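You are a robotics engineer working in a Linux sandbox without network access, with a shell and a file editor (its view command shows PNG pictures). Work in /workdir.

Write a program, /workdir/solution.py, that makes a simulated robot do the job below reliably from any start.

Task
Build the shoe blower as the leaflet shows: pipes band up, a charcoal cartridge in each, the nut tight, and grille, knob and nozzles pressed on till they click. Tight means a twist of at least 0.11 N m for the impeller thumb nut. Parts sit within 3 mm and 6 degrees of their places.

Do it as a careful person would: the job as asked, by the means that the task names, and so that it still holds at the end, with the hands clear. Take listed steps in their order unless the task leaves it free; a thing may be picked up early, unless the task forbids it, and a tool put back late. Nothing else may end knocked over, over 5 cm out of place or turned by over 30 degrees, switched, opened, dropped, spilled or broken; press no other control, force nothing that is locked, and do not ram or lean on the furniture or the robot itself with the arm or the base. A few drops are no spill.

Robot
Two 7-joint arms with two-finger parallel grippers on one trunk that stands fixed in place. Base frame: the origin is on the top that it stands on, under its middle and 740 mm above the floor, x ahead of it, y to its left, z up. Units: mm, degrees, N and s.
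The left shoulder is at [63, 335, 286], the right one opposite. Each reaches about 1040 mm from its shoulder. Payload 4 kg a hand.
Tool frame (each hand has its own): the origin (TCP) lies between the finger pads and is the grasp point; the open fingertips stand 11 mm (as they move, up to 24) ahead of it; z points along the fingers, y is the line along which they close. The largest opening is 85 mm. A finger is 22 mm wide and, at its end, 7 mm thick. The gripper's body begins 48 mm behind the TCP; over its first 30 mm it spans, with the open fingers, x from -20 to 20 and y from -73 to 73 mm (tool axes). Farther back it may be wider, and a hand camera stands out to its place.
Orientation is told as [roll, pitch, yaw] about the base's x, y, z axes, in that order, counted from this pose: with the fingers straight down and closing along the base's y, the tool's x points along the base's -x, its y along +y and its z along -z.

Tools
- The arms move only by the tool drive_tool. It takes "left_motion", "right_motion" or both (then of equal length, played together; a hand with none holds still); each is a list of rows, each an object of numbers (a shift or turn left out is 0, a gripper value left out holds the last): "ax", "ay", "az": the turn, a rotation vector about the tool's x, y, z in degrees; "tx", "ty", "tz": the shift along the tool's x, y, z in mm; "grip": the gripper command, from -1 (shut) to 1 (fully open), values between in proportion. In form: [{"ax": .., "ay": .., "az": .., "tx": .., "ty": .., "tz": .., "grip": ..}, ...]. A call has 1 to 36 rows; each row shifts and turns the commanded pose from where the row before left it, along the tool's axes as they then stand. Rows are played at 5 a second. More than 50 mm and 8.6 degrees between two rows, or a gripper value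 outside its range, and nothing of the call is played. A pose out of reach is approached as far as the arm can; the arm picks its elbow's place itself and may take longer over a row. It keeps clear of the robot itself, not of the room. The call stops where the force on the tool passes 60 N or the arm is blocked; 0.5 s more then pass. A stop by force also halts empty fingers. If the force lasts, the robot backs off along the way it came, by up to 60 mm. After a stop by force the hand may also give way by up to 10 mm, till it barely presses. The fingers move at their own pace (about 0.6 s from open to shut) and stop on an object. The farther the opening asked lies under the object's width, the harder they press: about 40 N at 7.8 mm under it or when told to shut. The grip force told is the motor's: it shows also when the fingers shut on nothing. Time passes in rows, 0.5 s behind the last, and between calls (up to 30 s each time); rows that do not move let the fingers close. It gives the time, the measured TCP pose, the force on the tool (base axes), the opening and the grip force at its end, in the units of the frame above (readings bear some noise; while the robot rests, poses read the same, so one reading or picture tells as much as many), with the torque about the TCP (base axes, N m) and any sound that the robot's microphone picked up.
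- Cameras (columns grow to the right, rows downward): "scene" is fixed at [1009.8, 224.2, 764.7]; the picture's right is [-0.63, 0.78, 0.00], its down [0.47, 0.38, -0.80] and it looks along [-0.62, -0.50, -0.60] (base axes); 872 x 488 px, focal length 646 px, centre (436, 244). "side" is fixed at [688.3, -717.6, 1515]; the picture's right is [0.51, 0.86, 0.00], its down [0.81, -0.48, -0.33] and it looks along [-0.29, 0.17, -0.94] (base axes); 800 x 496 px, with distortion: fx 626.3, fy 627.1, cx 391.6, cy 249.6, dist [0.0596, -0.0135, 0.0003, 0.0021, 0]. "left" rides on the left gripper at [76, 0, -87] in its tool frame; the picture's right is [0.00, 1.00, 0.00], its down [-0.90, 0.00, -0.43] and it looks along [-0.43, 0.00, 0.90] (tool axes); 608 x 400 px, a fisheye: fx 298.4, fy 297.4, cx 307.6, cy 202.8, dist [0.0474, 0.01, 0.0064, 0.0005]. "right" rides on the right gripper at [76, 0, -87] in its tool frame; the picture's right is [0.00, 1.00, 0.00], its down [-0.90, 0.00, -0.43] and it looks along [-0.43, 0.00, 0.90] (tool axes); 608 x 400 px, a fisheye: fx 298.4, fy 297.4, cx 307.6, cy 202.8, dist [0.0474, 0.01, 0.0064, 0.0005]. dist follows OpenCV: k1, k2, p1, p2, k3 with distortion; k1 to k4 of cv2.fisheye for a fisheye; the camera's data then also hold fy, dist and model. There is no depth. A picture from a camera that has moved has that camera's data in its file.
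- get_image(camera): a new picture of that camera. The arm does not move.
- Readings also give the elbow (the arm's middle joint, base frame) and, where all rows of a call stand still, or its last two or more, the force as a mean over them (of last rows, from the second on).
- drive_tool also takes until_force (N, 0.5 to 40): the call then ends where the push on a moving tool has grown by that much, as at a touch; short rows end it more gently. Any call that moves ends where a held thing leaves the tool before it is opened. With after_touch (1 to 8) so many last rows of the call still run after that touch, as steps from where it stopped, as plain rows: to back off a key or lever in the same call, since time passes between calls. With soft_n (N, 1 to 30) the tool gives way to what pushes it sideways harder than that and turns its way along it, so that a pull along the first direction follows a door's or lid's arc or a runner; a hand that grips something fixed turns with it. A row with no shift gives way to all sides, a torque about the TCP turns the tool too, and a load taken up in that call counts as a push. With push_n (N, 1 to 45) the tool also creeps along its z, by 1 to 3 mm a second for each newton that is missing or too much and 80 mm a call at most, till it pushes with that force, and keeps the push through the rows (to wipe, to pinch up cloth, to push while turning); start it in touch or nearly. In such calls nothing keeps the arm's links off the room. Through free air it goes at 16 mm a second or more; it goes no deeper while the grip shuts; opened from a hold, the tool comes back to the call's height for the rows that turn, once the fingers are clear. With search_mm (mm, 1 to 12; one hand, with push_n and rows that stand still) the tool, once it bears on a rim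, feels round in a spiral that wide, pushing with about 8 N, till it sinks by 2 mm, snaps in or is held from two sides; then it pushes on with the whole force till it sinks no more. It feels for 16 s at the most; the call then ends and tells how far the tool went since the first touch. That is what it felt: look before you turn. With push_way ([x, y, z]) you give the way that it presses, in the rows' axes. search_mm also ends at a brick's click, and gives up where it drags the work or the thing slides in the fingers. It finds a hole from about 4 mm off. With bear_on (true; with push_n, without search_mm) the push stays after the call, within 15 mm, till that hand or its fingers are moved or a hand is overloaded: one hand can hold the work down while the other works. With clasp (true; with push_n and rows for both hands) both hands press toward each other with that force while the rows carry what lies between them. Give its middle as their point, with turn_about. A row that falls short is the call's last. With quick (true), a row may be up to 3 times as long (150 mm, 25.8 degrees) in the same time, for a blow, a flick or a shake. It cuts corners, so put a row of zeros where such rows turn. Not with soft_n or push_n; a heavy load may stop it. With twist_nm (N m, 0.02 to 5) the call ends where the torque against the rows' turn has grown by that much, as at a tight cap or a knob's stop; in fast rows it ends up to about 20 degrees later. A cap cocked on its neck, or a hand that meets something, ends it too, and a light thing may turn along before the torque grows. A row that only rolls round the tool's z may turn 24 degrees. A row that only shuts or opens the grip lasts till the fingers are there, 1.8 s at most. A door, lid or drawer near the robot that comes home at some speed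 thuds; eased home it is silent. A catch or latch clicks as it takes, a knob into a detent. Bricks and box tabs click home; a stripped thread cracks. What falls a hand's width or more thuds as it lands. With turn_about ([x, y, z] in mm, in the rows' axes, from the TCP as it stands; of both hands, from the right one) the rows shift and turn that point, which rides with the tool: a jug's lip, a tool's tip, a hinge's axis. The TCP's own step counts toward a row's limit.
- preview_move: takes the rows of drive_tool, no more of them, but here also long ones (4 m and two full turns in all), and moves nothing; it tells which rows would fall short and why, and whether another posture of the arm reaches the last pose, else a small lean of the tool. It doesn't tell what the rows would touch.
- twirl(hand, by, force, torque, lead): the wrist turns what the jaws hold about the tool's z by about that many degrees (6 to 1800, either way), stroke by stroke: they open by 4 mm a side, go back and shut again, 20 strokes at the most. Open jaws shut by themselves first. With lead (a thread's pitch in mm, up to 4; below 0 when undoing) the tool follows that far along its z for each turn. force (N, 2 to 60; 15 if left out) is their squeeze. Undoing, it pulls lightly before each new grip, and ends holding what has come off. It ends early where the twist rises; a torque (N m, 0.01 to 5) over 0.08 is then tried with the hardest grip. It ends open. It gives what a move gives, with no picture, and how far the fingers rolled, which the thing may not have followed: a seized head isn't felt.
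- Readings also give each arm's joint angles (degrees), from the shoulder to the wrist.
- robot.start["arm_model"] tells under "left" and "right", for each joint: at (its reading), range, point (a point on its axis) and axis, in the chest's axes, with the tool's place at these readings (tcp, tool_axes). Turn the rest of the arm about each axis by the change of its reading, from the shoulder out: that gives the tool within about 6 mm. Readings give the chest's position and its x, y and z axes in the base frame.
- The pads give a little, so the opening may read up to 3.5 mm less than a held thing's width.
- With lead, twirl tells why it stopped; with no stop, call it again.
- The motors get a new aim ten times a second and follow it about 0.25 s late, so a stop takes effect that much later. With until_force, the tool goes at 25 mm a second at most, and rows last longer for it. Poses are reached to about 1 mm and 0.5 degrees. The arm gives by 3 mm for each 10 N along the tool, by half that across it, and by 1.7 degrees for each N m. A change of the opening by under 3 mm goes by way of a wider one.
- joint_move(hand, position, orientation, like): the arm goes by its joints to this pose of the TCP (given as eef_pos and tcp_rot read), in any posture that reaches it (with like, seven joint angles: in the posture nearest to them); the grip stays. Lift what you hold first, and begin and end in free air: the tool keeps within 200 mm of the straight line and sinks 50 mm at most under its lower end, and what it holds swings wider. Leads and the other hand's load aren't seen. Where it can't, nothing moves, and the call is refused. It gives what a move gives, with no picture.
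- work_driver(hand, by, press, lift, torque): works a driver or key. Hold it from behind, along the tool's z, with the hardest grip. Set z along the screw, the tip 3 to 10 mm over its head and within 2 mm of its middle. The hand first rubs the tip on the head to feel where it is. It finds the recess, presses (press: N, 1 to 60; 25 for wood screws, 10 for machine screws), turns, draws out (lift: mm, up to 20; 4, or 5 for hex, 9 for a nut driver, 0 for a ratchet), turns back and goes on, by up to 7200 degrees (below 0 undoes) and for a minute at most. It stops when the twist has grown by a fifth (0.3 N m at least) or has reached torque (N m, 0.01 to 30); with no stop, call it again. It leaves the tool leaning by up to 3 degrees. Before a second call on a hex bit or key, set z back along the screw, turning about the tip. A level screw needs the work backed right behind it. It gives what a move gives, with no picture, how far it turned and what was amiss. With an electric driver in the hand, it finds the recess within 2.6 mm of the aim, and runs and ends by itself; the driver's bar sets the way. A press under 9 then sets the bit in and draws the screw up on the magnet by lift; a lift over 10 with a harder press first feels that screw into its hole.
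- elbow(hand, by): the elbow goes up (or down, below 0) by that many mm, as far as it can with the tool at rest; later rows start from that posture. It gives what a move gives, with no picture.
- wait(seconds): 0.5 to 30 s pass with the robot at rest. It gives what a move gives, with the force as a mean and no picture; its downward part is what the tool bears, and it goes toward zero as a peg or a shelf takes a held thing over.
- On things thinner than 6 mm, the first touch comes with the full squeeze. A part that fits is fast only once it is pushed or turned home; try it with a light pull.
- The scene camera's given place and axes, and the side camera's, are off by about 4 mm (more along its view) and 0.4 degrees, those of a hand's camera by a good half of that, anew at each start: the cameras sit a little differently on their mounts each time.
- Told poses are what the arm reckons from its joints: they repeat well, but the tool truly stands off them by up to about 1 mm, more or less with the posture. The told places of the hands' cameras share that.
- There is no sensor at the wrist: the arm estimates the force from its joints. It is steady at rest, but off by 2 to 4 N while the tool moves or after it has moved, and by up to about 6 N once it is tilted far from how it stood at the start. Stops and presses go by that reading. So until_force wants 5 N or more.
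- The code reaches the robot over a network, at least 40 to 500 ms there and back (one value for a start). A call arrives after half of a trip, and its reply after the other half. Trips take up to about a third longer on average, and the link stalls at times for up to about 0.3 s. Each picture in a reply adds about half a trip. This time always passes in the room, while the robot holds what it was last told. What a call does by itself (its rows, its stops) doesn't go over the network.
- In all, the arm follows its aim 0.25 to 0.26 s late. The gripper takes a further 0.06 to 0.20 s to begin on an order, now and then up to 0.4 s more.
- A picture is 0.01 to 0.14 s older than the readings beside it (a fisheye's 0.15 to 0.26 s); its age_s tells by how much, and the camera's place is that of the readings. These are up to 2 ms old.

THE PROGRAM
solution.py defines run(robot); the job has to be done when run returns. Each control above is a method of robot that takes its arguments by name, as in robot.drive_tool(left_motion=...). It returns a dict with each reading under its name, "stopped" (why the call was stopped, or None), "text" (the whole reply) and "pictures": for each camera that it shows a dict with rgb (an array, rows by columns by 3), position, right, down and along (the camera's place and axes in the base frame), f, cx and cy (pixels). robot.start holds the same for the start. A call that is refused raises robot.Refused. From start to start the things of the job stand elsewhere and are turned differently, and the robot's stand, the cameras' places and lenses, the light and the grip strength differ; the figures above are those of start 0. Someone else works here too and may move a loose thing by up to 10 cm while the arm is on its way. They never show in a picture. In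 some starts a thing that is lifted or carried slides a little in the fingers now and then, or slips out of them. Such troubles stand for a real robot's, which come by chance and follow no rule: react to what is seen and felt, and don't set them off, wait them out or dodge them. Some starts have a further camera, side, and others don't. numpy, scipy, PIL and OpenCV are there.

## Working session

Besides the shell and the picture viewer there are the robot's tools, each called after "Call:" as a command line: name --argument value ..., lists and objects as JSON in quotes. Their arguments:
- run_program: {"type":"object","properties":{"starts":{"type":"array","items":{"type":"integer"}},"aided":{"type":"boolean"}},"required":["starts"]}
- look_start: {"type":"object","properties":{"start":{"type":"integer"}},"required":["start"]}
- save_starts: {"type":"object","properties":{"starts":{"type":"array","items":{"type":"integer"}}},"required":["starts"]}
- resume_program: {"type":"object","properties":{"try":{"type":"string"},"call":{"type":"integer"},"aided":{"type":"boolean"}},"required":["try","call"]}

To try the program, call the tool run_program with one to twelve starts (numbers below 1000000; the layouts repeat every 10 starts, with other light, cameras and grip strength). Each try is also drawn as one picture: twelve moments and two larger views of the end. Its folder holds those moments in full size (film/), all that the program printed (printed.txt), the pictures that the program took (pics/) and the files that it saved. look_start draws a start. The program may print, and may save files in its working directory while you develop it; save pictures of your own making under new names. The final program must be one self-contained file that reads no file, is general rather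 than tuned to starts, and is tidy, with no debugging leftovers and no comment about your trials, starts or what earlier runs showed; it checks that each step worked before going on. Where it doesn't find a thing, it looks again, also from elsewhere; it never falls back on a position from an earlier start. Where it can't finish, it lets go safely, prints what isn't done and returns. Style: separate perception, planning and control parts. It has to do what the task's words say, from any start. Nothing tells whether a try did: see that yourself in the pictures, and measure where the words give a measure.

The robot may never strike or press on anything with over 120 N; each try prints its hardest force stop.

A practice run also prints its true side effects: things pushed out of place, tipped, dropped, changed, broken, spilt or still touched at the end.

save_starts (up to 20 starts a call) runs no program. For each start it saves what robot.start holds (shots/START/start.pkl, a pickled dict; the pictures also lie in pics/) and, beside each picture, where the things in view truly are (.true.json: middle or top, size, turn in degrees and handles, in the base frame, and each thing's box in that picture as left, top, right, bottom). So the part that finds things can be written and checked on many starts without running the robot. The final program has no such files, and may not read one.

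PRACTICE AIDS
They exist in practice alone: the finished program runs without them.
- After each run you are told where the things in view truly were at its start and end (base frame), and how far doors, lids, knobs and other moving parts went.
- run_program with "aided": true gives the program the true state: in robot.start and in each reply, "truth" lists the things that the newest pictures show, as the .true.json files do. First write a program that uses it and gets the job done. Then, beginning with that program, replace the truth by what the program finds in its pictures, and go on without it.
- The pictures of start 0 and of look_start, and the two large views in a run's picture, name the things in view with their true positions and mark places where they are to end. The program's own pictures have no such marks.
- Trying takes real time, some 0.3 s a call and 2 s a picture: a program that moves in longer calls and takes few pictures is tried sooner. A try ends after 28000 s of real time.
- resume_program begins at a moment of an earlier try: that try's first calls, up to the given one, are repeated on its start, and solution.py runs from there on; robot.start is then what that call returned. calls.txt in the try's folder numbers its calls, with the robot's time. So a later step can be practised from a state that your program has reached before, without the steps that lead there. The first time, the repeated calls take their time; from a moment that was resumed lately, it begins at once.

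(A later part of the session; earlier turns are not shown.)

```bash
cd /workdir && ls && ls dev src && wc -l src/* && cat src/00_head.py src/10_kit.py
```

```text
__pycache__
dev
pics
runs
shots
solution.py
src
start0
dev:
arm0.py
ba_base.py
build.sh
ed.py
ev.py
geo.py
holds.py
mont.py
ov.py
ovb.py
prof.py
prof2.py
seg.sh
spy.py
sum.py
t_base.py
t_base2.py
t_bench.py
t_bias.py
t_detect.py
t_hold.py
t_noz.py
vm.py
x0.py
xlib.py

src:
00_head.py
10_kit.py
20_perception.py
30_planning.py
40_control.py
50_job.py
   46 src/00_head.py
  123 src/10_kit.py
  546 src/20_perception.py
  162 src/30_planning.py
  110 src/40_control.py
  382 src/50_job.py
 1369 total
"""Builds the shoe blower in the leaflet's order.

Units are mm, degrees, N and s; places are in the robot's base frame.
The file has five parts: the kit, perception, planning, control and the job.
"""
from contextlib import suppress
from dataclasses import dataclass, field, replace
from functools import cached_property, partial
from itertools import combinations, product

import cv2
import numpy as np
from scipy.spatial.transform import Rotation


class Trouble(Exception):
    """A step that did not work out."""


def turn(axis, degrees):
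    return Rotation.from_euler(axis, degrees, degrees=True).as_matrix()


def wrap(degrees):
    return (degrees + 180.0) % 360.0 - 180.0


def bearing(vector):
    return np.degrees(np.arctan2(vector[1], vector[0]))


def toward(degrees):
    angle = np.radians(degrees)
    return np.stack([np.cos(angle), np.sin(angle), np.zeros_like(angle)], -1)


def point(xy, z):
    return np.array([xy[0], xy[1], z], float)


def gap(a, b):
    """Level distance between two places."""
    return float(np.hypot(a[0] - b[0], a[1] - b[1]))


UP = np.array([0.0, 0.0, 1.0])


# ------------------------------------------------------------------ The kit

# How the picture changes across an edge.
ANY, BRIGHTER, DARKER, REDDER, GREENER = 0, 1, -1, 2, -2


@dataclass(frozen=True)
class Kind:
    """A kind of part. All of them are round and stand on their foot."""
    name: str
    colour: str
    profile: tuple       # its outer shape from the foot up, as radius and height
    face: tuple          # radii at which its top shows its colour
    tips: float          # height of the fingertips over its foot when it is gripped
    mouth: float         # height of its foot where it first meets its mate
    seat: float          # height of its foot when it is home
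    rims: tuple = ()     # edges on its top: radius, depth, and the step from inside to outside
    bands: tuple = ()    # edges on its wall: height, and the step from above to below
    foot: float = 0.0    # height of its foot where it is laid out
    sunk: float = 0.0    # how much of it its mate hides
    squash: float = 0.0  # how much narrower the fingers may make it
    clicks: bool = False
    touch: float = 9.0   # the push with which it is tried on its mate

    @cached_property
    def radius(self):
        return max(radius for radius, _ in self.profile)

    @cached_property
    def height(self):
        return self.profile[-1][1]

    @cached_property
    def shoulder(self):
        """Height at which its upright wall ends."""
        return max(z for radius, z in self.profile if radius > self.radius - 1.5)


def drum(radius, height, lower_bevel, upper_bevel):
    return ((radius - lower_bevel, 0), (radius, lower_bevel),
            (radius, height - upper_bevel), (radius - upper_bevel, height))


def dome(radius, bottom, top):
    return tuple((radius * np.cos(angle), bottom + (top - bottom) * np.sin(angle))
                 for angle in np.linspace(0, 1.5, 16))


IMPELLER = Kind("impeller", "red", drum(22.8, 18, 0.1, 0.1), face=(5, 14, 21), tips=5, mouth=90, seat=61,
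                rims=((19.3, 0, ANY), (6.85, 0, ANY), (3.25, 0, BRIGHTER)))
NUT = Kind("nut", "pale", drum(10.9, 12, 0.3, 0.55), face=(6, 8), tips=3, mouth=90, seat=85,
           rims=((3.05, 0, BRIGHTER),))
COWL = Kind("cowl", "dark", drum(28.9, 46, 1.2, 0.4), face=(22, 26.5), tips=25, mouth=91, seat=58,
            rims=((20.6, 4, ANY),), sunk=7)
PAD = Kind("filter pad", "yellow", drum(24.45, 14, 0.45, 0.9), face=(6, 14, 21), tips=5.8, mouth=104, seat=99.5,
           sunk=4, squash=15)
GRILLE = Kind("grille", "teal", drum(28.75, 14, 0.1, 0.2), face=(5, 13, 20, 26.5), tips=3, mouth=114, seat=104,
              rims=((25.35, 0, BRIGHTER), (21.4, 0, DARKER), (18.15, 0, BRIGHTER), (14.4, 0, DARKER),
                    (11.2, 0, BRIGHTER)), clicks=True)
KNOB = Kind("knob", "dark", drum(14.9, 18, 0.55, 1.4), face=(4, 9, 12.5), tips=2.5, mouth=74, seat=60,
            clicks=True, touch=13.0)
PIPE = Kind("pipe", "grey", drum(15.95, 130, 1.4, 0.1), face=(14.2,), tips=96, mouth=78, seat=58,
            rims=((12.35, 0, BRIGHTER),), bands=((104.2, REDDER), (112.1, GREENER)), foot=10, sunk=20)
CARTRIDGE = Kind("cartridge", "dark", drum(11.7, 40, 1.5, 0.8), face=(4, 9), tips=28, mouth=188, seat=162,
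                 bands=((6.85, BRIGHTER), (33.35, DARKER), (38.6, BRIGHTER)), sunk=26)
NOZZLE = Kind("nozzle", "teal", ((20.5, 0), *dome(20, 27.4, 46)), face=(6, 12, 17), tips=6, mouth=193, seat=178,
              clicks=True)
KINDS = (IMPELLER, NUT, COWL, PAD, GRILLE, KNOB, PIPE, CARTRIDGE, NOZZLE)

# The base in its own frame: x along the row of sockets, y toward them.
DECK_Z, DECK_HALF = 58.0, np.array([155.0, 83.0])
FAN, TIMER = (-45.0, -38.0), (85.0, -38.0)
SOCKETS = [(x, 47.8) for x in (-117.0, -39.0, 39.0, 117.0)]
RING_RADIUS, RING_Z, SHAFT_Z = 33.3, 64.3, 90.0
SOCKET_BORE, SOCKET_RADIUS, SOCKET_Z = 16.2, 21.0, 78.1

# The leaflet's steps: which part goes where on the base.
STEPS = ([(kind, FAN) for kind in (IMPELLER, NUT, COWL, PAD, GRILLE)] + [(KNOB, TIMER)]
         + [(kind, socket) for kind in (PIPE, CARTRIDGE, NOZZLE) for socket in SOCKETS])
NUT_HOME, NUT_TURNS = 79.0, 6


@dataclass(eq=False)
class Part:
    kind: Kind
    at: np.ndarray       # middle of its foot
    score: float = 1.0

    @property
    def column(self):
        """The upright cylinder that it fills: x, y, radius, bottom, top."""
        return (*self.at[:2], self.kind.radius, self.at[2], self.at[2] + self.kind.height)


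@dataclass(frozen=True)
class Base:
    at: np.ndarray
    yaw: float

    def place(self, xy, z=0.0):
        return self.at + turn("z", self.yaw) @ point(xy, z)

    def distance(self, points):
        """How far these points are from its body, which is taken as wide as its skirt."""
        own = (points - self.at) @ turn("z", self.yaw)
        return np.linalg.norm(np.maximum(np.abs(own) - (*DECK_HALF, DECK_Z), 0), axis=-1)


def tip_ahead(opening):
    """How far the fingertips stand ahead of the TCP."""
    return 24.3 - 13.3 * (opening / 85.0) ** 2.5


def gripper_shapes(opening):
    """Convex shapes that enclose the gripper, by their corners in the tool frame."""
    half, tip = opening / 2, tip_ahead(opening)
    finger = [(11, half, tip), (11, half + 7, tip), (14, half + 21, tip - 28), (14, half, tip - 55)]
    links = [(20, half, tip - 38), (20, half + 42, tip - 38), (20, 75, -65), (20, half, -65)]
    palm = [(20, 0, -47), (20, 75, -47), (40, 75, -75), (40, 0, -75)]
    return [np.array([(face * x, side * y, z) for x, y, z in shape for face in (-1, 1)])
            for shape in (finger, links, palm) for side in (-1, 1)]
```

```bash
cd /workdir && cat src/20_perception.py | head -420
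```

```text
# --------------------------------------------------------------- Perception

BLOOM = 0.55     # pixels by which a burnt-out surface spreads over its edge


def ramp(x, low, high):
    return np.clip((x - low) / (high - low), 0.0, 1.0)


def circle(count):
    return toward(np.arange(count) * 360.0 / count)


class View:
    """One picture of a hand's fisheye camera, with the camera's geometry."""

    def __init__(self, picture, mount, wood):
        self.rgb, self.wood = picture["rgb"], wood
        self.focal = np.array([picture["f"], picture["fy"]])
        self.centre = np.array([picture["cx"], picture["cy"]])
        self.dist = np.array(picture["dist"])
        self.told_at = np.array(picture["position"], float)
        axes = np.column_stack([picture[name] for name in ("right", "down", "along")])
        self.told_axes = Rotation.from_matrix(axes).as_matrix()
        self.remount(mount)
        self.free = np.zeros(self.rgb.shape[:2], np.uint8)
        self.free[4:-4, 4:-4] = 1

    def remount(self, mount):
        """Corrects the told place of the camera by a shift and a turn in its own axes."""
        self.at = self.told_at + self.told_axes @ mount[:3]
        self.axes = self.told_axes @ Rotation.from_rotvec(mount[3:], degrees=True).as_matrix()

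    def _stretch(self, angle):
        return 1.0 + sum(k * angle ** (2 * n + 2) for n, k in enumerate(self.dist))

    def project(self, points):
        seen = (points - self.at) @ self.axes
        side = np.hypot(seen[..., 0], seen[..., 1]) + 1e-9
        angle = np.arctan2(side, seen[..., 2])
        return seen[..., :2] * (angle * self._stretch(angle) / side)[..., None] * self.focal + self.centre

    def rays(self, pixels):
        flat = (pixels - self.centre) / self.focal
        side = angle = np.linalg.norm(flat, axis=-1) + 1e-9
        for _ in range(6):
            angle = side / self._stretch(angle)
        return np.column_stack([flat * (np.sin(angle) / side)[:, None], np.cos(angle)]) @ self.axes.T

    def lift(self, pixels, z):
        """Where the rays of these pixels come down to the height z."""
        rays = self.rays(pixels)
        return self.at + rays * ((z - self.at[2]) / np.minimum(rays[:, 2], -1e-3))[:, None]

    def hide(self, points, margin=3):
        """Takes the outline round these points out of use."""
        hull = cv2.convexHull(np.clip(self.project(points), -2000, 2000).astype(np.int32))
        cv2.fillConvexPoly(self.free, hull, 0)
        cv2.polylines(self.free, [hull], True, 0, 2 * margin)

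    def hide_hand(self, at, axes, opening):
        for corners in gripper_shapes(opening):
            self.hide(at + corners @ axes.T)

    def hide_part(self, kind, foot, axes):
        self.hide(foot + np.vstack([radius * circle(24) + z * UP for radius, z in kind.profile]) @ axes.T)

    def read(self, image, points):
        """The image's values at these points, nan where it does not show them."""
        u, v = np.moveaxis(np.rint(self.project(points)).astype(int), -1, 0)
        u, v = np.clip(u, 0, image.shape[1] - 1), np.clip(v, 0, image.shape[0] - 1)
        return np.where(self.free[v, u] > 0, image[v, u], np.nan)

    @cached_property
    def tones(self):
        """Logarithms of red over green, of blue over green and of green."""
        logs = np.log(cv2.GaussianBlur(self.rgb.astype(np.float32), (0, 0), 0.7) + 3)
        return np.dstack([logs[..., 0] - logs[..., 1], logs[..., 2] - logs[..., 1], logs[..., 1]])

    @cached_property
    def colours(self):
        """How far each pixel has each colour, judged against the table's wood."""
        red, blue, light = np.moveaxis(self.tones - self.wood, -1, 0)
        maps = {"red": ramp(red, 0.1, 0.22),
                "yellow": ramp(0.3 * ramp(self.rgb[..., 1], 245.0, 252.0) - blue, 0.2, 0.32) * ramp(light, 0.1, 0.3),
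                "teal": ramp(-red, 0.33, 0.45) * ramp(-blue, -0.5, -0.4) * ramp(-self.tones[..., 0], 0.08, 0.16)}
        plain = 1 - np.max(list(maps.values()), axis=0)
        maps["grey"] = plain * np.maximum(ramp(2.06 * blue - 1.76 * red, 0.5, 0.8), ramp(-light, 0.8, 1.1))
        maps["dark"] = maps["grey"] * (1 - ramp(light, 0.15, 0.35))
        maps["pale"] = maps["grey"] * ramp(light, 0.0, 0.2)
        maps["wood"] = plain - maps["grey"]
        return maps

    @cached_property
    def glare(self):
        """How far each pixel is burnt out."""
        return cv2.GaussianBlur(ramp(self.rgb, 240.0, 252.0).mean(-1).astype(np.float32), (0, 0), 0.7)

    @cached_property
    def grain(self):
        return np.abs(cv2.Laplacian(self.tones[..., 2].copy(), cv2.CV_32F))

    @cached_property
    def slopes(self):
        """The picture's slopes to the right and downward, raised where it is dark."""
        smooth = cv2.GaussianBlur(self.rgb.astype(np.float32), (0, 0), 0.7)
        gain = np.sqrt(138 / (cv2.GaussianBlur(smooth.mean(-1), (0, 0), 6) + 10))[..., None]
        return [cv2.Scharr(smooth, cv2.CV_32F, dx, 1 - dx, scale=1 / 32) * gain for dx in (1, 0)]

    @cached_property
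    def texture(self):
        """The way that the edges run at each pixel, whichever side is the brighter."""
        du, dv = self.slopes
        doubled = np.dstack([(du ** 2 - dv ** 2).mean(-1), (2 * du * dv).mean(-1)])
        size = np.sqrt(np.linalg.norm(doubled, axis=-1, keepdims=True)) + 4
        return doubled * np.minimum(size, 12) / size ** 2

    def edge_strength(self, pixels, normals, steps):
        """Strength of the edges across the normals, for pixels given as edges by samples by 2."""
        grid = pixels.astype(np.float32)
        du, dv = (cv2.remap(slope, grid, None, cv2.INTER_CUBIC) for slope in self.slopes)
        across = du * normals[:, None, :1] + dv * normals[:, None, 1:]
        sizes, signs = np.abs(steps)[:, None], np.sign(steps)[:, None]
        return np.select([sizes == BRIGHTER, sizes == REDDER],
                         [signs * across.mean(-1), signs * (across[..., 0] - across[..., 1])],
                         np.sqrt((across ** 2).mean(-1)))


def wood_tone(views):
    """The table's colour, from the brown pixels around the robot's foot."""
    grid = np.stack(np.meshgrid(np.arange(0, 450, 6.0), np.arange(-600, 600, 6.0), 0.0), -1).reshape(-1, 3)
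    tones = np.vstack([np.column_stack([view.read(view.tones[..., k], grid) for k in range(3)])
                       for view in views])
    brown = tones[tones[:, 0] - tones[:, 1] > 0.3]
    if len(brown) < 200:
        raise Trouble("the table is not in view")
    return np.median(brown, axis=0)


def share(values, unseen=0.0):
    """Mean over the last axis, with a given value for what is not seen."""
    return np.where(np.isnan(values), unseen, values).mean(-1)


def blocked(eye, points, columns):
    """Which of the points are hidden from the eye by upright cylinders."""
    hidden = np.zeros(len(points), bool)
    rays = eye - points
    for x, y, radius, bottom, top in columns:
        first, last = (np.clip((z - points[:, 2]) / rays[:, 2], 0, 1) for z in (bottom, top))
        offset = (x, y) - points[:, :2]
        nearest = (offset * rays[:, :2]).sum(1) / ((rays[:, :2] ** 2).sum(1) + 1e-9)
        miss = offset - np.clip(nearest, first, last)[:, None] * rays[:, :2]
        hidden |= (last > first + 1e-3) & (np.linalg.norm(miss, axis=1) < radius + 1.5)
    return hidden


# An outline is an array of edge samples in a thing's own frame. Each row holds
# the point, the tangent, the outward normal and the step that the picture makes outward.

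def edge_rows(points, tangents, normals, step):
    return np.column_stack([points, np.broadcast_to(tangents, points.shape),
                            np.broadcast_to(normals, points.shape), np.full(len(points), step)])


def ring_edge(xy, radius, z, step):
    normals = circle(int(np.clip(3 * radius, 16, 60)))
    return edge_rows(point(xy, z) + radius * normals, np.cross(UP, normals), normals, step)


def facing(edge, eye):
    """Which samples have their outer side toward the eye."""
    return ((eye - edge[:, :3]) * edge[:, 6:9]).sum(1) > 0


def part_outline(kind, eye, sunk=0.0, narrowed=1.0):
    """The edges that a part shows to an eye, above the height sunk: its contour, its rims and its bands."""
    normals = circle(int(np.clip(4 * kind.radius, 48, 80)))
    radii, heights = np.array([(0, 0), *kind.profile, (0, kind.height)]).T
    front = np.diff(heights) * ((normals @ eye)[:, None] - radii[1:]) > np.diff(radii) * (eye[2] - heights[1:])
    side, corner = np.nonzero(front[:, :-1] != front[:, 1:])
    edges = [edge_rows(radii[corner + 1, None] * normals[side] + heights[corner + 1, None] * UP,
                       np.cross(UP, normals[side]), normals[side], ANY)]
    if gap(eye, (0, 0)) > kind.radius + 8:
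        aside = np.degrees(np.arccos(kind.radius / gap(eye, (0, 0))))
        wall = np.outer(np.arange(3, kind.shoulder - 2, 4.0), UP)
        edges += [edge_rows(kind.radius * normal + wall, UP, normal, ANY)
                  for normal in toward(bearing(eye) + np.array([aside, -aside]))]
    if eye[2] > kind.height + 30:
        edges += [ring_edge((0, 0), radius, kind.height - depth, step) for radius, depth, step in kind.rims]
    for z, step in kind.bands:
        band = ring_edge((0, 0), kind.radius, z, step)
        band = band[facing(band, eye - 15 * band[:, 6:9])]
        edges.append(edge_rows(band[:, :3], band[:, 3:6], -UP, step))
    edges = np.vstack(edges)
    edges[:, [1, 4]] *= narrowed
    return edges[edges[:, 2] >= sunk]


def base_outline(columns, eye):
    """The edges that the base shows to an eye; columns are the parts mounted on it."""
    ring = ring_edge(FAN, RING_RADIUS, RING_Z, BRIGHTER)
    ring_foot = ring_edge(FAN, RING_RADIUS, DECK_Z + 0.3, BRIGHTER)
    edges = [ring[~facing(ring, eye)], ring_foot[facing(ring_foot, eye)],
             ring_edge(FAN, 24.75, DECK_Z + 0.3, BRIGHTER)]
    for axis in (0, 1):
        for side in (-1, 1):
            normal, tangent = side * np.eye(3)[axis], np.eye(3)[1 - axis]
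            along = np.arange(8 - DECK_HALF[1 - axis], DECK_HALF[1 - axis] - 8, 4.0)
            points = normal * (DECK_HALF[axis] - 1.0) + along[:, None] * tangent + (DECK_Z - 2.5) * UP
            edge = edge_rows(points, tangent, normal, DARKER)
            edges.append(edge[~facing(edge, eye + 12 * normal)])
    edges = np.vstack(edges)
    edges = [edges[~blocked(eye, edges[:, :3], [(*xy, SOCKET_RADIUS, DECK_Z, SOCKET_Z) for xy in SOCKETS])]]
    for xy in SOCKETS:
        hole = ring_edge(xy, 12.3, DECK_Z, BRIGHTER)
        mouth = hole[:, :3] + (eye - hole[:, :3]) * (SOCKET_Z - DECK_Z) / (eye[2] - DECK_Z)
        edges += [hole[np.linalg.norm(mouth[:, :2] - xy, axis=1) < SOCKET_BORE - 1.5],
                  ring_edge(xy, SOCKET_BORE, SOCKET_Z, BRIGHTER)]
    edges = np.vstack(edges)
    return edges[~blocked(eye, edges[:, :3], columns)]


@dataclass
class Fit:
    at: np.ndarray
    axes: np.ndarray
    mount: np.ndarray
    support: float       # share of the outline in view that lies on an edge
    seen: float          # share of the outline that is in view

    @property
    def as_base(self):
        return Base(point(self.at, 0), bearing(self.axes[:, 0]))


def pictured(view, outline, at, axes):
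    """The pixels of an outline in this pose, and the way that leads outward across it at each."""
    points, tangents, normals = at + outline[:, :3] @ axes.T, outline[:, 3:6] @ axes.T, outline[:, 6:9] @ axes.T
    pixels = view.project(points)
    across = (view.project(points + 0.2 * tangents) - pixels)[:, ::-1] * (1, -1)
    across /= np.linalg.norm(across, axis=1, keepdims=True) + 1e-12
    return pixels, across * np.sign((across * (view.project(points + 0.2 * normals) - pixels)).sum(1))[:, None]


def trace(view, outline, at, axes, reach):
    """Looks for an outline's edges within reach pixels of where they are due.

    Returns the samples that have one, its pixels, the way across it, and how many samples are in view.
    """
    outline = outline[~np.isnan(view.read(view.free, at + outline[:, :3] @ axes.T))]
    if len(outline) == 0:
        return outline, np.zeros((0, 2)), np.zeros((0, 2)), 0
    pixels, across = pictured(view, outline, at, axes)
    steps = np.arange(-reach - 0.5, reach + 0.51, 0.5)
    strength = view.edge_strength(pixels[:, None] + steps[:, None] * across[:, None], across, outline[:, 9])
    before, here, after = strength[:, :-2], strength[:, 1:-1], strength[:, 2:]
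    peaks = np.where((here >= before) & (here > after), here, 0)
    row, best = np.arange(len(outline)), (peaks * (1 - 0.5 * (steps[1:-1] / reach) ** 2)).argmax(1)
    a, b, c = before[row, best], here[row, best], after[row, best]
    shift = steps[1:-1][best] + 0.25 * (a - c) / np.minimum(a - 2 * b + c, -1e-6)
    found = peaks[row, best] > 3.0
    sides = pixels[:, None] + (shift[:, None] + (-2.5, 2.5))[..., None] * across[:, None]
    shift += BLOOM * np.diff(cv2.remap(view.glare, sides.astype(np.float32), None, cv2.INTER_LINEAR))[:, 0]
    return outline[found], (pixels + shift[:, None] * across)[found], across[found], len(outline)


def fit(views, outline_of, at, axes, spread, reaches, mount=None):
    """Fits a thing's pose to its edges in the views, and the camera's mount too if one is given.

    spread tells how far it may be shifted along each of its axes and turned about each; 0 fixes that.
    """
    spread = np.r_[spread, np.zeros(6) if mount is None else (3, 3, 3, 0.3, 0.3, 0.3)]
    state, loose = np.r_[np.zeros(6), np.zeros(6) if mount is None else mount], np.flatnonzero(spread)

    def posed(values):
        return at + axes @ values[:3], axes @ turn("xyz", values[3:6])

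    def misfit(values):
        (origin, frame), errors = posed(values), []
        for view, (samples, pixels, across, _) in zip(views, traces):
            if mount is not None:
                view.remount(values[6:])
            errors.append(((view.project(origin + samples[:, :3] @ frame.T) - pixels) * across).sum(1))
        return np.concatenate(errors)

    for reach in reaches:
        origin, frame = posed(state)
        outlines = [outline_of((view.at - origin) @ frame) for view in views]
        traces = [trace(view, outline, origin, frame, reach) for view, outline in zip(views, outlines)]
        for _ in range(3):
            errors = misfit(state)
            slopes = np.column_stack([(misfit(state + 1e-3 * np.eye(12)[k]) - errors) / 1e-3 for k in loose])
            weights = 1 / (1 + (errors / (0.25 * reach)) ** 2) ** 2
            prior = 1 / spread[loose] ** 2
            state[loose] -= np.linalg.solve(slopes.T @ (slopes * weights[:, None]) + np.diag(prior),
                                            slopes.T @ (weights * errors) + prior * state[loose])
        errors = misfit(state)
    shown = sum(count for *_, count in traces)
    return Fit(*posed(state), state[6:], (np.abs(errors) < 0.7).sum() / max(shown, 1),
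               shown / max(sum(map(len, outlines)), 1))


def top_face(kind, feet):
    """Points all over the tops of parts that stand at these places."""
    return (feet[:, None] + (0.6 * kind.shoulder + 0.4 * kind.height) * UP
            + np.vstack([radius * circle(16) for radius in kind.face]))


def colour_match(view, kind, feet):
    """How well the colours on and around each of these places suit a part that stands there."""
    around, own, faces = circle(16), view.colours[kind.colour], top_face(kind, feet)
    face, tops = share(view.read(own, faces)), faces.mean(1, keepdims=True)
    margin = 2.0 + 0.008 * np.linalg.norm(view.at - tops, axis=2, keepdims=True)
    nearer = (view.at - feet) @ around.T > kind.radius + margin[..., 0]
    outside = np.where(nearer[..., None], feet[:, None], tops) + (kind.radius + margin) * around
    on_wood = share(view.read(view.colours["wood"], outside), 0.3)
    way = (view.at - feet) * (1, 1, 0)
    distance = np.linalg.norm(way, axis=1)
    overhead = distance - kind.radius < 0.25 * (view.at[2] - tops[:, 0, 2])

    def wall(image, heights):
        return view.read(image, (feet + kind.radius * way / distance[:, None])[:, None] + np.outer(heights, UP))

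    if kind is PIPE:
        band = share(wall(view.colours["teal"], np.linspace(106, 110, 5)))
        body = share(wall(own, (30, 50, 70, 90, 100, 122)), 0.7)
        return face * np.where(overhead, np.maximum(ramp(on_wood, 0.2, 0.6), band), ramp(band, 0, 0.5) * body)
    if kind is CARTRIDGE:
        light = np.nan_to_num(wall(view.tones[..., 2], (34.5, 36, 37.5, 22)))
        face = face * np.where(overhead, 0.8, ramp(light[:, :3].max(1) - light[:, 3], 0.3, 0.6))
    if kind is NOZZLE:
        face = face * (1 - ramp(np.median(np.nan_to_num(view.read(view.grain, faces)), axis=1), 0.045, 0.09))
    return face * (1 - share(view.read(own, outside), 0.3)) * ramp(on_wood, 0.15, 0.55)


def strongest(view, outline_of, at, axes, shifts, tilts=(0.0,)):
    """Of these shifts along a thing's axes and tilts about its y, the pose with the strongest edges."""
    outline = outline_of((view.at - at) @ axes)
    _, across = pictured(view, outline, at, axes)
    waist, poses = outline[:, 2].mean() * UP, []
    shifts = np.array(list(product(*shifts)), float) @ axes.T
    for tilt in tilts:
        frame = axes @ turn("y", tilt)
        feet = at + (axes - frame) @ waist + shifts
        points = feet + (outline[:, :3] @ frame.T)[:, None]
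        strength = view.edge_strength(view.project(points), across, outline[:, 9])
        scores = np.nansum(np.sqrt(np.clip(strength, 0, 25)) * view.read(view.free, points), axis=0)
        poses.append((scores.max(), feet[scores.argmax()], frame))
    return max(poses, key=lambda pose: pose[0])[1:]


def measure_part(view, kind, at, reach, sunk=0.0):
    """Fits an upright part that stands within reach of this foot."""
    outline, steps = partial(part_outline, kind, sunk=sunk), np.linspace(-reach, reach, 15)
    at, axes = strongest(view, outline, at, np.eye(3), (steps, steps, [0]))
    return fit([view], outline, at, axes, (10, 10, 0.3, 0, 0, 0), (2.5, 1.5, 1.5))


class Hold:
    """A part in the fingers, whose y lies along their closing. It is followed from picture to picture."""

    def __init__(self, kind, view, foot, axes, opening):
        self.kind, self.origin, self.opening = kind, foot, opening
        model = partial(part_outline, kind, narrowed=opening / (2 * kind.radius) if kind.squash else 1.0)
        foot, axes = strongest(view, model, foot, axes, (np.linspace(-1.5, 1.5, 11), np.linspace(-2.4, 2.4, 17), [0]))
        found = fit([view], model, foot, axes, (5, 5, 0.3, 0, 0, 0), (2.5, 1.5, 1.5))
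        self.edges, pixels, _, _ = trace(view, model((view.at - found.at) @ axes), found.at, axes, 1.5)
        depths = np.linalg.norm(found.at + self.edges[:, :3] @ axes.T - view.at, axis=1, keepdims=True)
        self.edges[:, :3] = (view.at + depths * view.rays(pixels) - found.at) @ axes
        self._keep(view, found)

    def outline(self, _eye):
        """Its edges just as they showed when it was gripped."""
        return self.edges

    @property
    def tilt(self):
        """How far its top leans toward the camera's side."""
        return np.degrees(np.arctan2(-self.axes[2, 0], self.axes[2, 2]))

    def _keep(self, view, found):
        """Keeps its pose in a view and its looks in the picture, and takes it out of that view."""
        self.foot, self.axes = found.at, found.axes
        self.in_view = (found.at - view.at) @ view.axes, view.axes.T @ found.axes
        free = view.free.copy()
        view.hide_part(self.kind, self.foot, self.axes)
        self.pixels = np.nonzero(free[:-8] > view.free[:-8])
        self.looks = view.texture[self.pixels]

    def _shifted(self, view):
        """Whether it looks more like itself two or more pixels up or down the picture."""
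        (rows, columns), shifts = self.pixels, np.arange(-8, 9)
        likeness = (view.texture[rows + shifts[:, None], columns] * self.looks).sum((1, 2))
        return abs(shifts[likeness.argmax()]) >= 2

    def track(self, view):
        """Finds the part in a new view, where it may have slid or tilted, and takes it out of that view."""
        self.foot, self.axes = view.at + view.axes @ self.in_view[0], view.axes @ self.in_view[1]
        best = fit([view], self.outline, self.foot, self.axes, (0.01, 0.01, 0, 0, 0, 0), (1.5,))
        if self._shifted(view) or (self.kind is PIPE and best.support < 0.75):
            along, down, none = np.arange(-12, 12, 0.5), np.arange(-16, 8, 0.8), np.zeros(1)
            for xs, tilts in ((none, none), (along, none), (along, np.arange(-24, 25, 2))):
                foot, axes = strongest(view, self.outline, self.foot, self.axes, (xs, none, down), tilts)
                slid = fit([view], self.outline, foot, axes, (xs.max(), 2, 5, 0, tilts.max(), 0), (2.5, 1.5, 1.5))
                best = slid if slid.support > max(best.support + 0.15, 0.5) else best
            self._keep(view, best)
        else:
            view.hide_part(self.kind, self.foot, self.axes)


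def find_kind(view, kind):
    """The parts of one kind that a view shows upright, as they are laid out."""
    rows, columns = np.nonzero(view.free[::2, ::2])
    feet = view.lift(2.0 * np.column_stack([columns, rows]), kind.foot + kind.shoulder) - kind.shoulder * UP
    drop = view.at[2] - kind.foot - kind.height
    feet = feet[np.linalg.norm((feet - view.at)[:, :2], axis=1) < 1.3 * drop]
    probes = feet[:, None] + kind.shoulder * UP + kind.face[-1] * circle(6)
```

```bash
cd /workdir && sed -n 420,560p src/20_perception.py; cat src/30_planning.py src/40_control.py
```

```text
    probes = feet[:, None] + kind.shoulder * UP + kind.face[-1] * circle(6)
    feet = feet[share(view.read(view.colours[kind.colour], probes)) > 0.55]
    scores = colour_match(view, kind, feet)
    parts = []
    for _ in range(12):
        if len(feet) == 0 or scores.max() < 0.45:
            break
        at, score = feet[scores.argmax()], scores.max()
        scores = scores * (np.linalg.norm(feet - at, axis=1) > kind.radius)
        found = measure_part(view, kind, at, 4.5)
        if found.support > 0.35 and found.seen > 0.7:
            parts.append(Part(kind, point(found.at, kind.foot), 2 * score * min(found.support + 0.3, 1) - 1))
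    return parts


def find_parts(view, base, columns):
    """The upright parts that a view shows beside the base; each spot goes to the kind that suits it best."""
    kept = []
    for part in sorted((p for kind in KINDS for p in find_kind(view, kind)), key=lambda p: -p.score):
        top = part.at + part.kind.shoulder * UP
        sight = np.linspace(top, view.at, 100)
        covered = blocked(view.at, np.array([top, top + 3 * UP]), columns + [p.column for p in kept]).any()
        if part.score > 0 and not covered and base.distance(sight).min() > 0 and base.distance(part.at) > 5:
            kept.append(part)
    return kept


def search_base(view):
    """The likeliest place of the base in a view: a pale oblong with a dark fan on it."""
    cell, half = 3.0, 260
    steps = cell * np.arange(-half, half + 1)
    grid = np.stack(np.meshgrid(view.at[0] + steps, view.at[1] + steps, 0.0), -1)[:, :, 0]
    pale = view.read(view.colours["pale"], grid + DECK_Z * UP)
    clear = np.fmax(1 - pale, 1 - view.read(view.colours["pale"], grid))
    maps = [np.nan_to_num(2 * layer - 1).astype(np.float32) for layer in (pale, clear, 1 - pale)]
    corners = np.array([(1, 1), (-1, 1), (-1, -1), (1, -1), (1, 1)])

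    def border(grow):
        ends = corners * (DECK_HALF + grow)
        return np.vstack([np.linspace(a, b, int(gap(a, b) / 16), endpoint=False) for a, b in zip(ends, ends[1:])])

    probes = [np.vstack([border(-6), np.add(FAN, 43 * circle(16)[:, :2])]), border(5),
              FAN + np.vstack([18 * circle(8), 31 * circle(8)])[:, :2]]
    span = half - 62
    window = slice(half - span, half + span + 1)
    best, best_score = None, -np.inf
    for yaw in np.arange(0, 360, 3.0):
        score = np.zeros((2 * span + 1,) * 2, np.float32)
        for layer, spots, weight in zip(maps, probes, (1.0, 1.0, 0.5)):
            for dx, dy in np.rint(spots @ turn("z", yaw)[:2, :2].T / cell).astype(int):
                score += layer[window.start + dy:window.stop + dy,
                               window.start + dx:window.stop + dx] * (weight / len(spots))
        if score.max() > best_score:
            row, column = np.unravel_index(score.argmax(), score.shape)
            best, best_score = Base(grid[window, window][row, column], yaw), score.max()
    return best


def measure_base(view, base, columns, rough=False):
    """Fits the base, which stands near this place and carries these columns. A rough fit forgives the mount."""
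    outline, steps = partial(base_outline, columns), np.arange(-15, 15.1, 1.5)
    at, axes = strongest(view, outline, base.at, turn("z", base.yaw), (steps, steps, [0]))
    spread = (50, 50, 5, 0.5, 0.5, 20) if rough else (50, 50, 0.5, 0, 0, 20)
    return fit([view], outline, at, axes, spread, (7.0, 4.0, 2.0, 1.5))


def measure_mount(views, base):
    """Fits the bare base and the camera's mount to views from all round."""
    apparent = [measure_base(view, base, []) for view in views]
    middle = point(np.mean([seen.at for seen in apparent], axis=0), 0)
    shift = np.mean([point(middle - seen.at, 0) @ view.axes for view, seen in zip(views, apparent)], axis=0)
    return fit(views, partial(base_outline, []), middle, apparent[0].axes, (50, 50, 0.5, 0, 0, 20),
               (7.0, 4.0, 2.0, 1.5), np.r_[shift, 0, 0, 0])


@dataclass
class Bench:
    """What is known of the things on the table."""
    base: Base = None
    loose: list = field(default_factory=list)
    pegs: list = field(default_factory=list)      # columns of the rack's bare pegs
    done: list = field(default_factory=list)      # the steps that are done

    @property
    def mounted(self):
        """Columns of the mounted parts, in the base's own frame."""
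        return [Part(kind, point(spot, NUT_HOME if kind is NUT else kind.seat)).column for kind, spot in self.done]

    @property
    def fixtures(self):
        """Columns of all that stands on the base."""
        own = self.mounted + [(*xy, SOCKET_RADIUS, DECK_Z, SOCKET_Z) for xy in SOCKETS]
        own += [(*FAN, RING_RADIUS, DECK_Z, RING_Z), (*FAN, 3, DECK_Z, SHAFT_Z), (*TIMER, 3, DECK_Z, KNOB.mouth)]
        return [(*self.base.place((x, y))[:2], *rest) for x, y, *rest in own]

    @property
    def columns(self):
        return self.fixtures + self.pegs + [part.column for part in self.loose]

    @property
    def tallest(self):
        return max([PIPE.foot + PIPE.height] + [top for *_, top in self.mounted])

    def known(self, kind):
        return [part for part in self.loose if part.kind is kind]

    def lacks(self, kind):
        """How many more parts of this kind the remaining steps need than are known."""
        return sum(step[0] is kind and step not in self.done for step in STEPS) - len(self.known(kind))

    def forget(self, kind, at):
        self.loose = [part for part in self.loose if part.kind is not kind or gap(part.at, at) > kind.radius]

    def note(self, view):
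        """Brings the loose parts up to date with a view, and returns those that it shows."""
        self.loose = [part for part in self.loose
                      if share(view.read(view.colours["wood"], top_face(part.kind, part.at[None])))[0] < 0.6]
        seen = find_parts(view, self.base, self.fixtures)
        for new in seen:
            for old in self.loose:
                if gap(old.at, new.at) < 0.8 * (old.kind.radius + new.kind.radius):
                    if old.kind is new.kind:
                        old.score, new.score = 0, min(old.score + new.score, 2)
                    else:
                        old.score, new.score = old.score - new.score, new.score - old.score
            self.loose = [part for part in self.loose + [new] if part.score > 0]
        return seen


# ----------------------------------------------------------------- Planning

WRIST_BEHIND = 309.5             # from the TCP back to the wrist
WRIST_SPAN = (252.0, 722.0)      # how near to the shoulder and how far from it the wrist gets
POLE = [(0, 0, 75, 0, 120), (0, 0, 35, 0, 1000)]
LEANS = (0, 8, -8, 16, -16, 24, -24)
OPEN = 85.0

# Where the hand looks at the table from: distance and bearing from the shoulder, and height.
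LOOKOUTS = [(400, 0, 330), (400, -55, 330), (400, 50, 330), (260, 50, 330), (550, 25, 300), (550, -25, 300),
            (260, -45, 330), (420, 72, 330), (560, 55, 300), (560, -60, 300), (640, 0, 270)]


@dataclass(frozen=True)
class Pose:
    """A pose of the TCP in which the fingers close along a level line."""
    at: np.ndarray
    heading: float       # bearing of the camera's side, counted on through full turns
    lean: float = 0.0    # of the wrist toward the camera's side

    @property
    def axes(self):
        return turn("z", self.heading) @ np.diag([1.0, -1.0, -1.0]) @ turn("y", -self.lean)

    def shifted(self, by):
        return replace(self, at=self.at + by)

    def raised(self, z):
        return replace(self, at=point(self.at, max(z, self.at[2])))


@dataclass(frozen=True)
class Reach:
    """Where an arm gets to from its shoulder."""
    shoulder: np.ndarray

    def outward(self, at):
        return bearing(at - self.shoulder)

    def pose(self, distance, outward, z, roll=0.0):
        return Pose(point(self.shoulder + distance * toward(outward), z), outward + roll)

    def allows(self, pose):
        span = np.linalg.norm(pose.at - WRIST_BEHIND * pose.axes[:, 2] - self.shoulder)
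        return WRIST_SPAN[0] < span < WRIST_SPAN[1]

    def lifted(self, pose):
        """The pose, raised as far as it takes to keep the wrist off the shoulder."""
        poses = (pose.shifted(rise * UP) for rise in range(0, 200, 10))
        return next(filter(self.allows, poses), pose)

    def way(self, start, goal, swing=False):
        """Poses from start to goal, a row apart: straight, or in a swing round the shoulder."""
        def spread(pose):
            xy = (gap(pose.at, self.shoulder), self.outward(pose.at)) if swing else pose.at[:2]
            return np.array([*xy, pose.at[2], pose.heading, pose.lean])

        def gather(a, b, z, heading, lean):
            return Pose(self.pose(a, b, z).at if swing else np.array([a, b, z]), heading, lean)

        first, last = spread(start), spread(goal)
        moved = (last - first)[:3] * (1, np.radians(max(first[0], last[0])) if swing else 1, 1)
        count = max(np.linalg.norm(moved) / 35, np.linalg.norm((last - first)[3:]) / 7.5, 1)
        return [gather(*values) for values in np.linspace(first, last, int(np.ceil(count)) + 1)[1:]]


def hand_points(opening):
    """Points all over the gripper, its camera and the wrist, in the tool frame."""
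    boxes = [((40, 100), (-25, 25), (-120, -70)), ((0, 82), (-48, 48), (-200, -140)),
             ((-42, 42), (-42, 42), (-260, -78))]
    shapes = gripper_shapes(opening) + [np.array(list(product(*box))) for box in boxes]
    return np.vstack([np.linspace(a, b, 5) for corners in shapes for a, b in combinations(corners, 2)])


def clearance(points, columns, base):
    """The least distance from the points to the columns and to the base."""
    x, y, radius, _, top = np.array(columns, float).T
    beside = np.hypot(points[:, :1] - x, points[:, 1:2] - y) - radius
    over = points[:, 2:] - top
    return min(np.hypot(np.maximum(beside, 0), np.maximum(over, 0)).min(), base.distance(points).min())


def grasp_pose(kind, foot, heading, lean):
    """The pose in which the fingers hold an upright part that has its foot here."""
    angle = np.radians(lean)
    drop = tip_ahead(2 * kind.radius - kind.squash) * np.cos(angle) + 11 * abs(np.sin(angle))
    waist = (kind.tips + min(kind.shoulder, kind.tips + 36)) / 2
    z = kind.tips + drop
    return Pose(foot + z * UP + (z - waist) * np.tan(angle) * toward(heading), heading, lean)


def loose_opening(kind):
    """The opening with which the fingers pass a part on both sides."""
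    return 2 * kind.radius + 14


def travel_height(bench, kind=None):
    """The height of the TCP at which the hand, with a part of this kind in it, clears everything."""
    return bench.tallest + 50 + (kind.tips if kind else 0)


def best_pose(reach, bench, kind, foot, lean):
    """The best pose with this lean to hold a part that has its foot here, after its merit."""
    others = [column for column in bench.columns if gap(column, foot) > 5] + POLE
    points, rated = hand_points(loose_opening(kind)), [(-np.inf, None)]
    for roll in range(-150, 151, 10):
        pose = grasp_pose(kind, foot, reach.outward(foot) + roll, lean)
        if reach.allows(pose) and reach.allows(pose.raised(travel_height(bench, kind))):
            room = clearance(pose.at + points @ pose.axes.T, others, bench.base)
            rated.append((min(room, 12) + 3 * min(room - 4, 0) - abs(roll) / 40 - abs(lean) / 8, pose))
    return max(rated, key=lambda entry: entry[0])


def plan_grasp(reach, bench, parts, spot):
    """Chooses one of these parts, and a grasp with whose lean it can also be brought to its spot on the base."""
    kind, rated = parts[0].kind, []
    for lean in LEANS:
        placing, _ = best_pose(reach, bench, kind, bench.base.place(spot, kind.seat), lean)
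        for part in parts:
            picking, pose = best_pose(reach, bench, kind, part.at, lean)
            rated.append((picking + placing + 5 * min(part.score, 1), part, pose))
    merit, part, pose = max(rated, key=lambda entry: entry[0])
    if merit == -np.inf:
        raise Trouble(f"the {kind.name} or its place is out of reach")
    return part, pose


def carrying_pose(hold, now, foot, heading):
    """The pose that stands the held part upright with its foot here, given the pose of its last picture."""
    pose = Pose(foot, heading, now.lean - hold.tilt)
    return pose.shifted(pose.axes @ now.axes.T @ (now.at - hold.foot))


def plan_stroke(reach, foot):
    """The poses of one clockwise stroke round the nut; near the shoulder the wrist has to lean outward."""
    for lean, arc in product((0, 8, 16, 24), (90, 60, 37.5)):
        rolls = np.arange(arc, -arc - 1, -7.5)
        poses = [grasp_pose(NUT, foot, reach.outward(foot) + roll, lean) for roll in rolls]
        if all(map(reach.allows, poses)):
            return poses
    raise Trouble("the nut is out of reach")


class Aim:
    """Where a mouth is likeliest to be, given the places at which a part did not go in."""

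    def __init__(self, guess):
        steps = np.arange(-3.5, 3.6, 0.1)
        self.places = point(guess, 0) + list(product(steps, steps, [0]))
        self.odds = self._near(guess, 0.85)

    def _near(self, at, spread):
        return np.exp(-((self.places - point(at, 0)) ** 2).sum(1) / (2 * spread ** 2))

    def missed(self, at):
        self.odds *= 1 - 0.75 * self._near(at, 0.65)

    @property
    def best(self):
        return self.places[self.odds.argmax()]


# ------------------------------------------------------------------ Control

class Dropped(Trouble):
    """The part has left the fingers."""


class Stuck(Trouble):
    """The arm does not get on from its posture."""


class Arm:
    """One arm with its gripper. Every move starts from the measured pose."""

    def __init__(self, robot, side):
        self.robot, self.side, self.reading = robot, side, robot.start
        first, second = robot.start["arm_model"][side]["point"][:2]
        shoulder = point(first, second[2]) @ np.array(robot.start["chest axes"])
        self.reach = Reach(robot.start["chest position"] + shoulder)
        self.sounds = []

    def read(self, name):
        return self.reading[f"{self.side}_{name}"]

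    @property
    def at(self):
        return np.array(self.read("eef_pos"), float)

    @property
    def axes(self):
        return turn("xyz", self.read("tcp_rot")) @ np.diag([-1.0, 1.0, -1.0])

    @property
    def pose(self):
        wound = self.reach.outward(self.at) + self.read("joint angles")[6] * (1 if self.side == "right" else -1)
        heading = wound + wrap(bearing(self.axes[:, 0]) - wound)
        return Pose(self.at, heading, -np.degrees(np.arcsin(self.axes[2, 0])))

    def play(self, rows, **limit):
        """Plays these rows; tells whether the given limit of force ended them."""
        self.reading = self.robot.drive_tool(**{f"{self.side}_motion": rows}, **limit)
        self.sounds.append(str(self.reading.get("heard") or ""))
        stopped = self.reading["stopped"]
        if stopped and "left the tool" in stopped:
            raise Dropped("it slipped out of the fingers")
        if "out of reach" in self.reading["text"]:
            raise Stuck("the arm fell short of its pose")
        if stopped and not (limit and "asked" in stopped):
            raise Trouble(f"the arm was {stopped}")
        return bool(stopped)

    def follow(self, poses, opening=None, start=None):
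        """Goes through these poses and comes to rest. A hand under load is told the pose that it was sent to."""
        at, axes, rows = (start or self).at, (start or self).axes, []
        for pose in poses + poses[-1:]:
            turned = Rotation.from_matrix(axes.T @ pose.axes).as_rotvec(degrees=True)
            rows.append(dict(zip(("tx", "ty", "tz", "ax", "ay", "az"),
                                 map(float, [*(pose.at - at) @ axes, *turned]))))
            at, axes = pose.at, pose.axes
        if opening is not None:
            rows[0]["grip"] = opening / 42.5 - 1
        for first in range(0, len(rows), 36):
            self.play(rows[first:first + 36])

    def move(self, goal, opening=None):
        self.follow(self.reach.way(self.pose, goal), opening)

    def travel(self, goal, height, opening=None):
        """Goes to the goal by way of this height."""
        start, way = self.pose, self.reach.way
        up, over = start.raised(height), goal.raised(height)
        self.follow(way(start, up) + way(up, over, swing=True) + way(over, goal), opening)

    def shift(self, by, step=10.0, force=None):
        """Shifts the tool without turning it. With a force, tells whether a touch ended the move."""
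        count = int(np.clip(np.ceil(np.linalg.norm(by) / step), 1, 35))
        rows = [dict(zip(("tx", "ty", "tz"), map(float, by @ self.axes / count)))] * count
        return self.play(rows + [{}], **({"until_force": force} if force else {}))

    def grip(self, opening):
        self.play([{"grip": opening / 42.5 - 1}])

    def clasp(self, opening):
        """Closes the fingers toward this opening and waits until they stand still."""
        with suppress(Dropped):
            self.grip(opening)
        for _ in range(5):
            before, self.reading = self.read("opening"), self.robot.wait(seconds=0.8)
            if abs(before - self.read("opening")) < 0.6:
                break

    def twist(self, torque):
        """Gives what is between the fingers a short clockwise turn; tells whether it held against this torque."""
        self.reading = self.robot.twirl(hand=self.side, by=24, torque=torque)
        return "torque asked" in (self.reading["stopped"] or "")

    def holds(self, opening):
        """Whether the fingers still press on something of this width."""
        return self.read("opening") > opening - 4 and self.read("grasp_force") > 1.5

    def reset(self, pose):
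        """Goes by the joints to this pose, in a posture like the one that the arm began in."""
        angles = Rotation.from_matrix(pose.axes @ np.diag([-1.0, 1.0, -1.0])).as_euler("xyz", degrees=True)
        like = [*self.robot.start[f"{self.side}_joint angles"][:6], 0.0]
        try:
            self.reading = self.robot.joint_move(hand=self.side, position=pose.at.tolist(),
                                                 orientation=angles.tolist(), like=like)
        except self.robot.Refused as refusal:
            raise Trouble(f"the arm is stuck: {refusal}") from refusal
```

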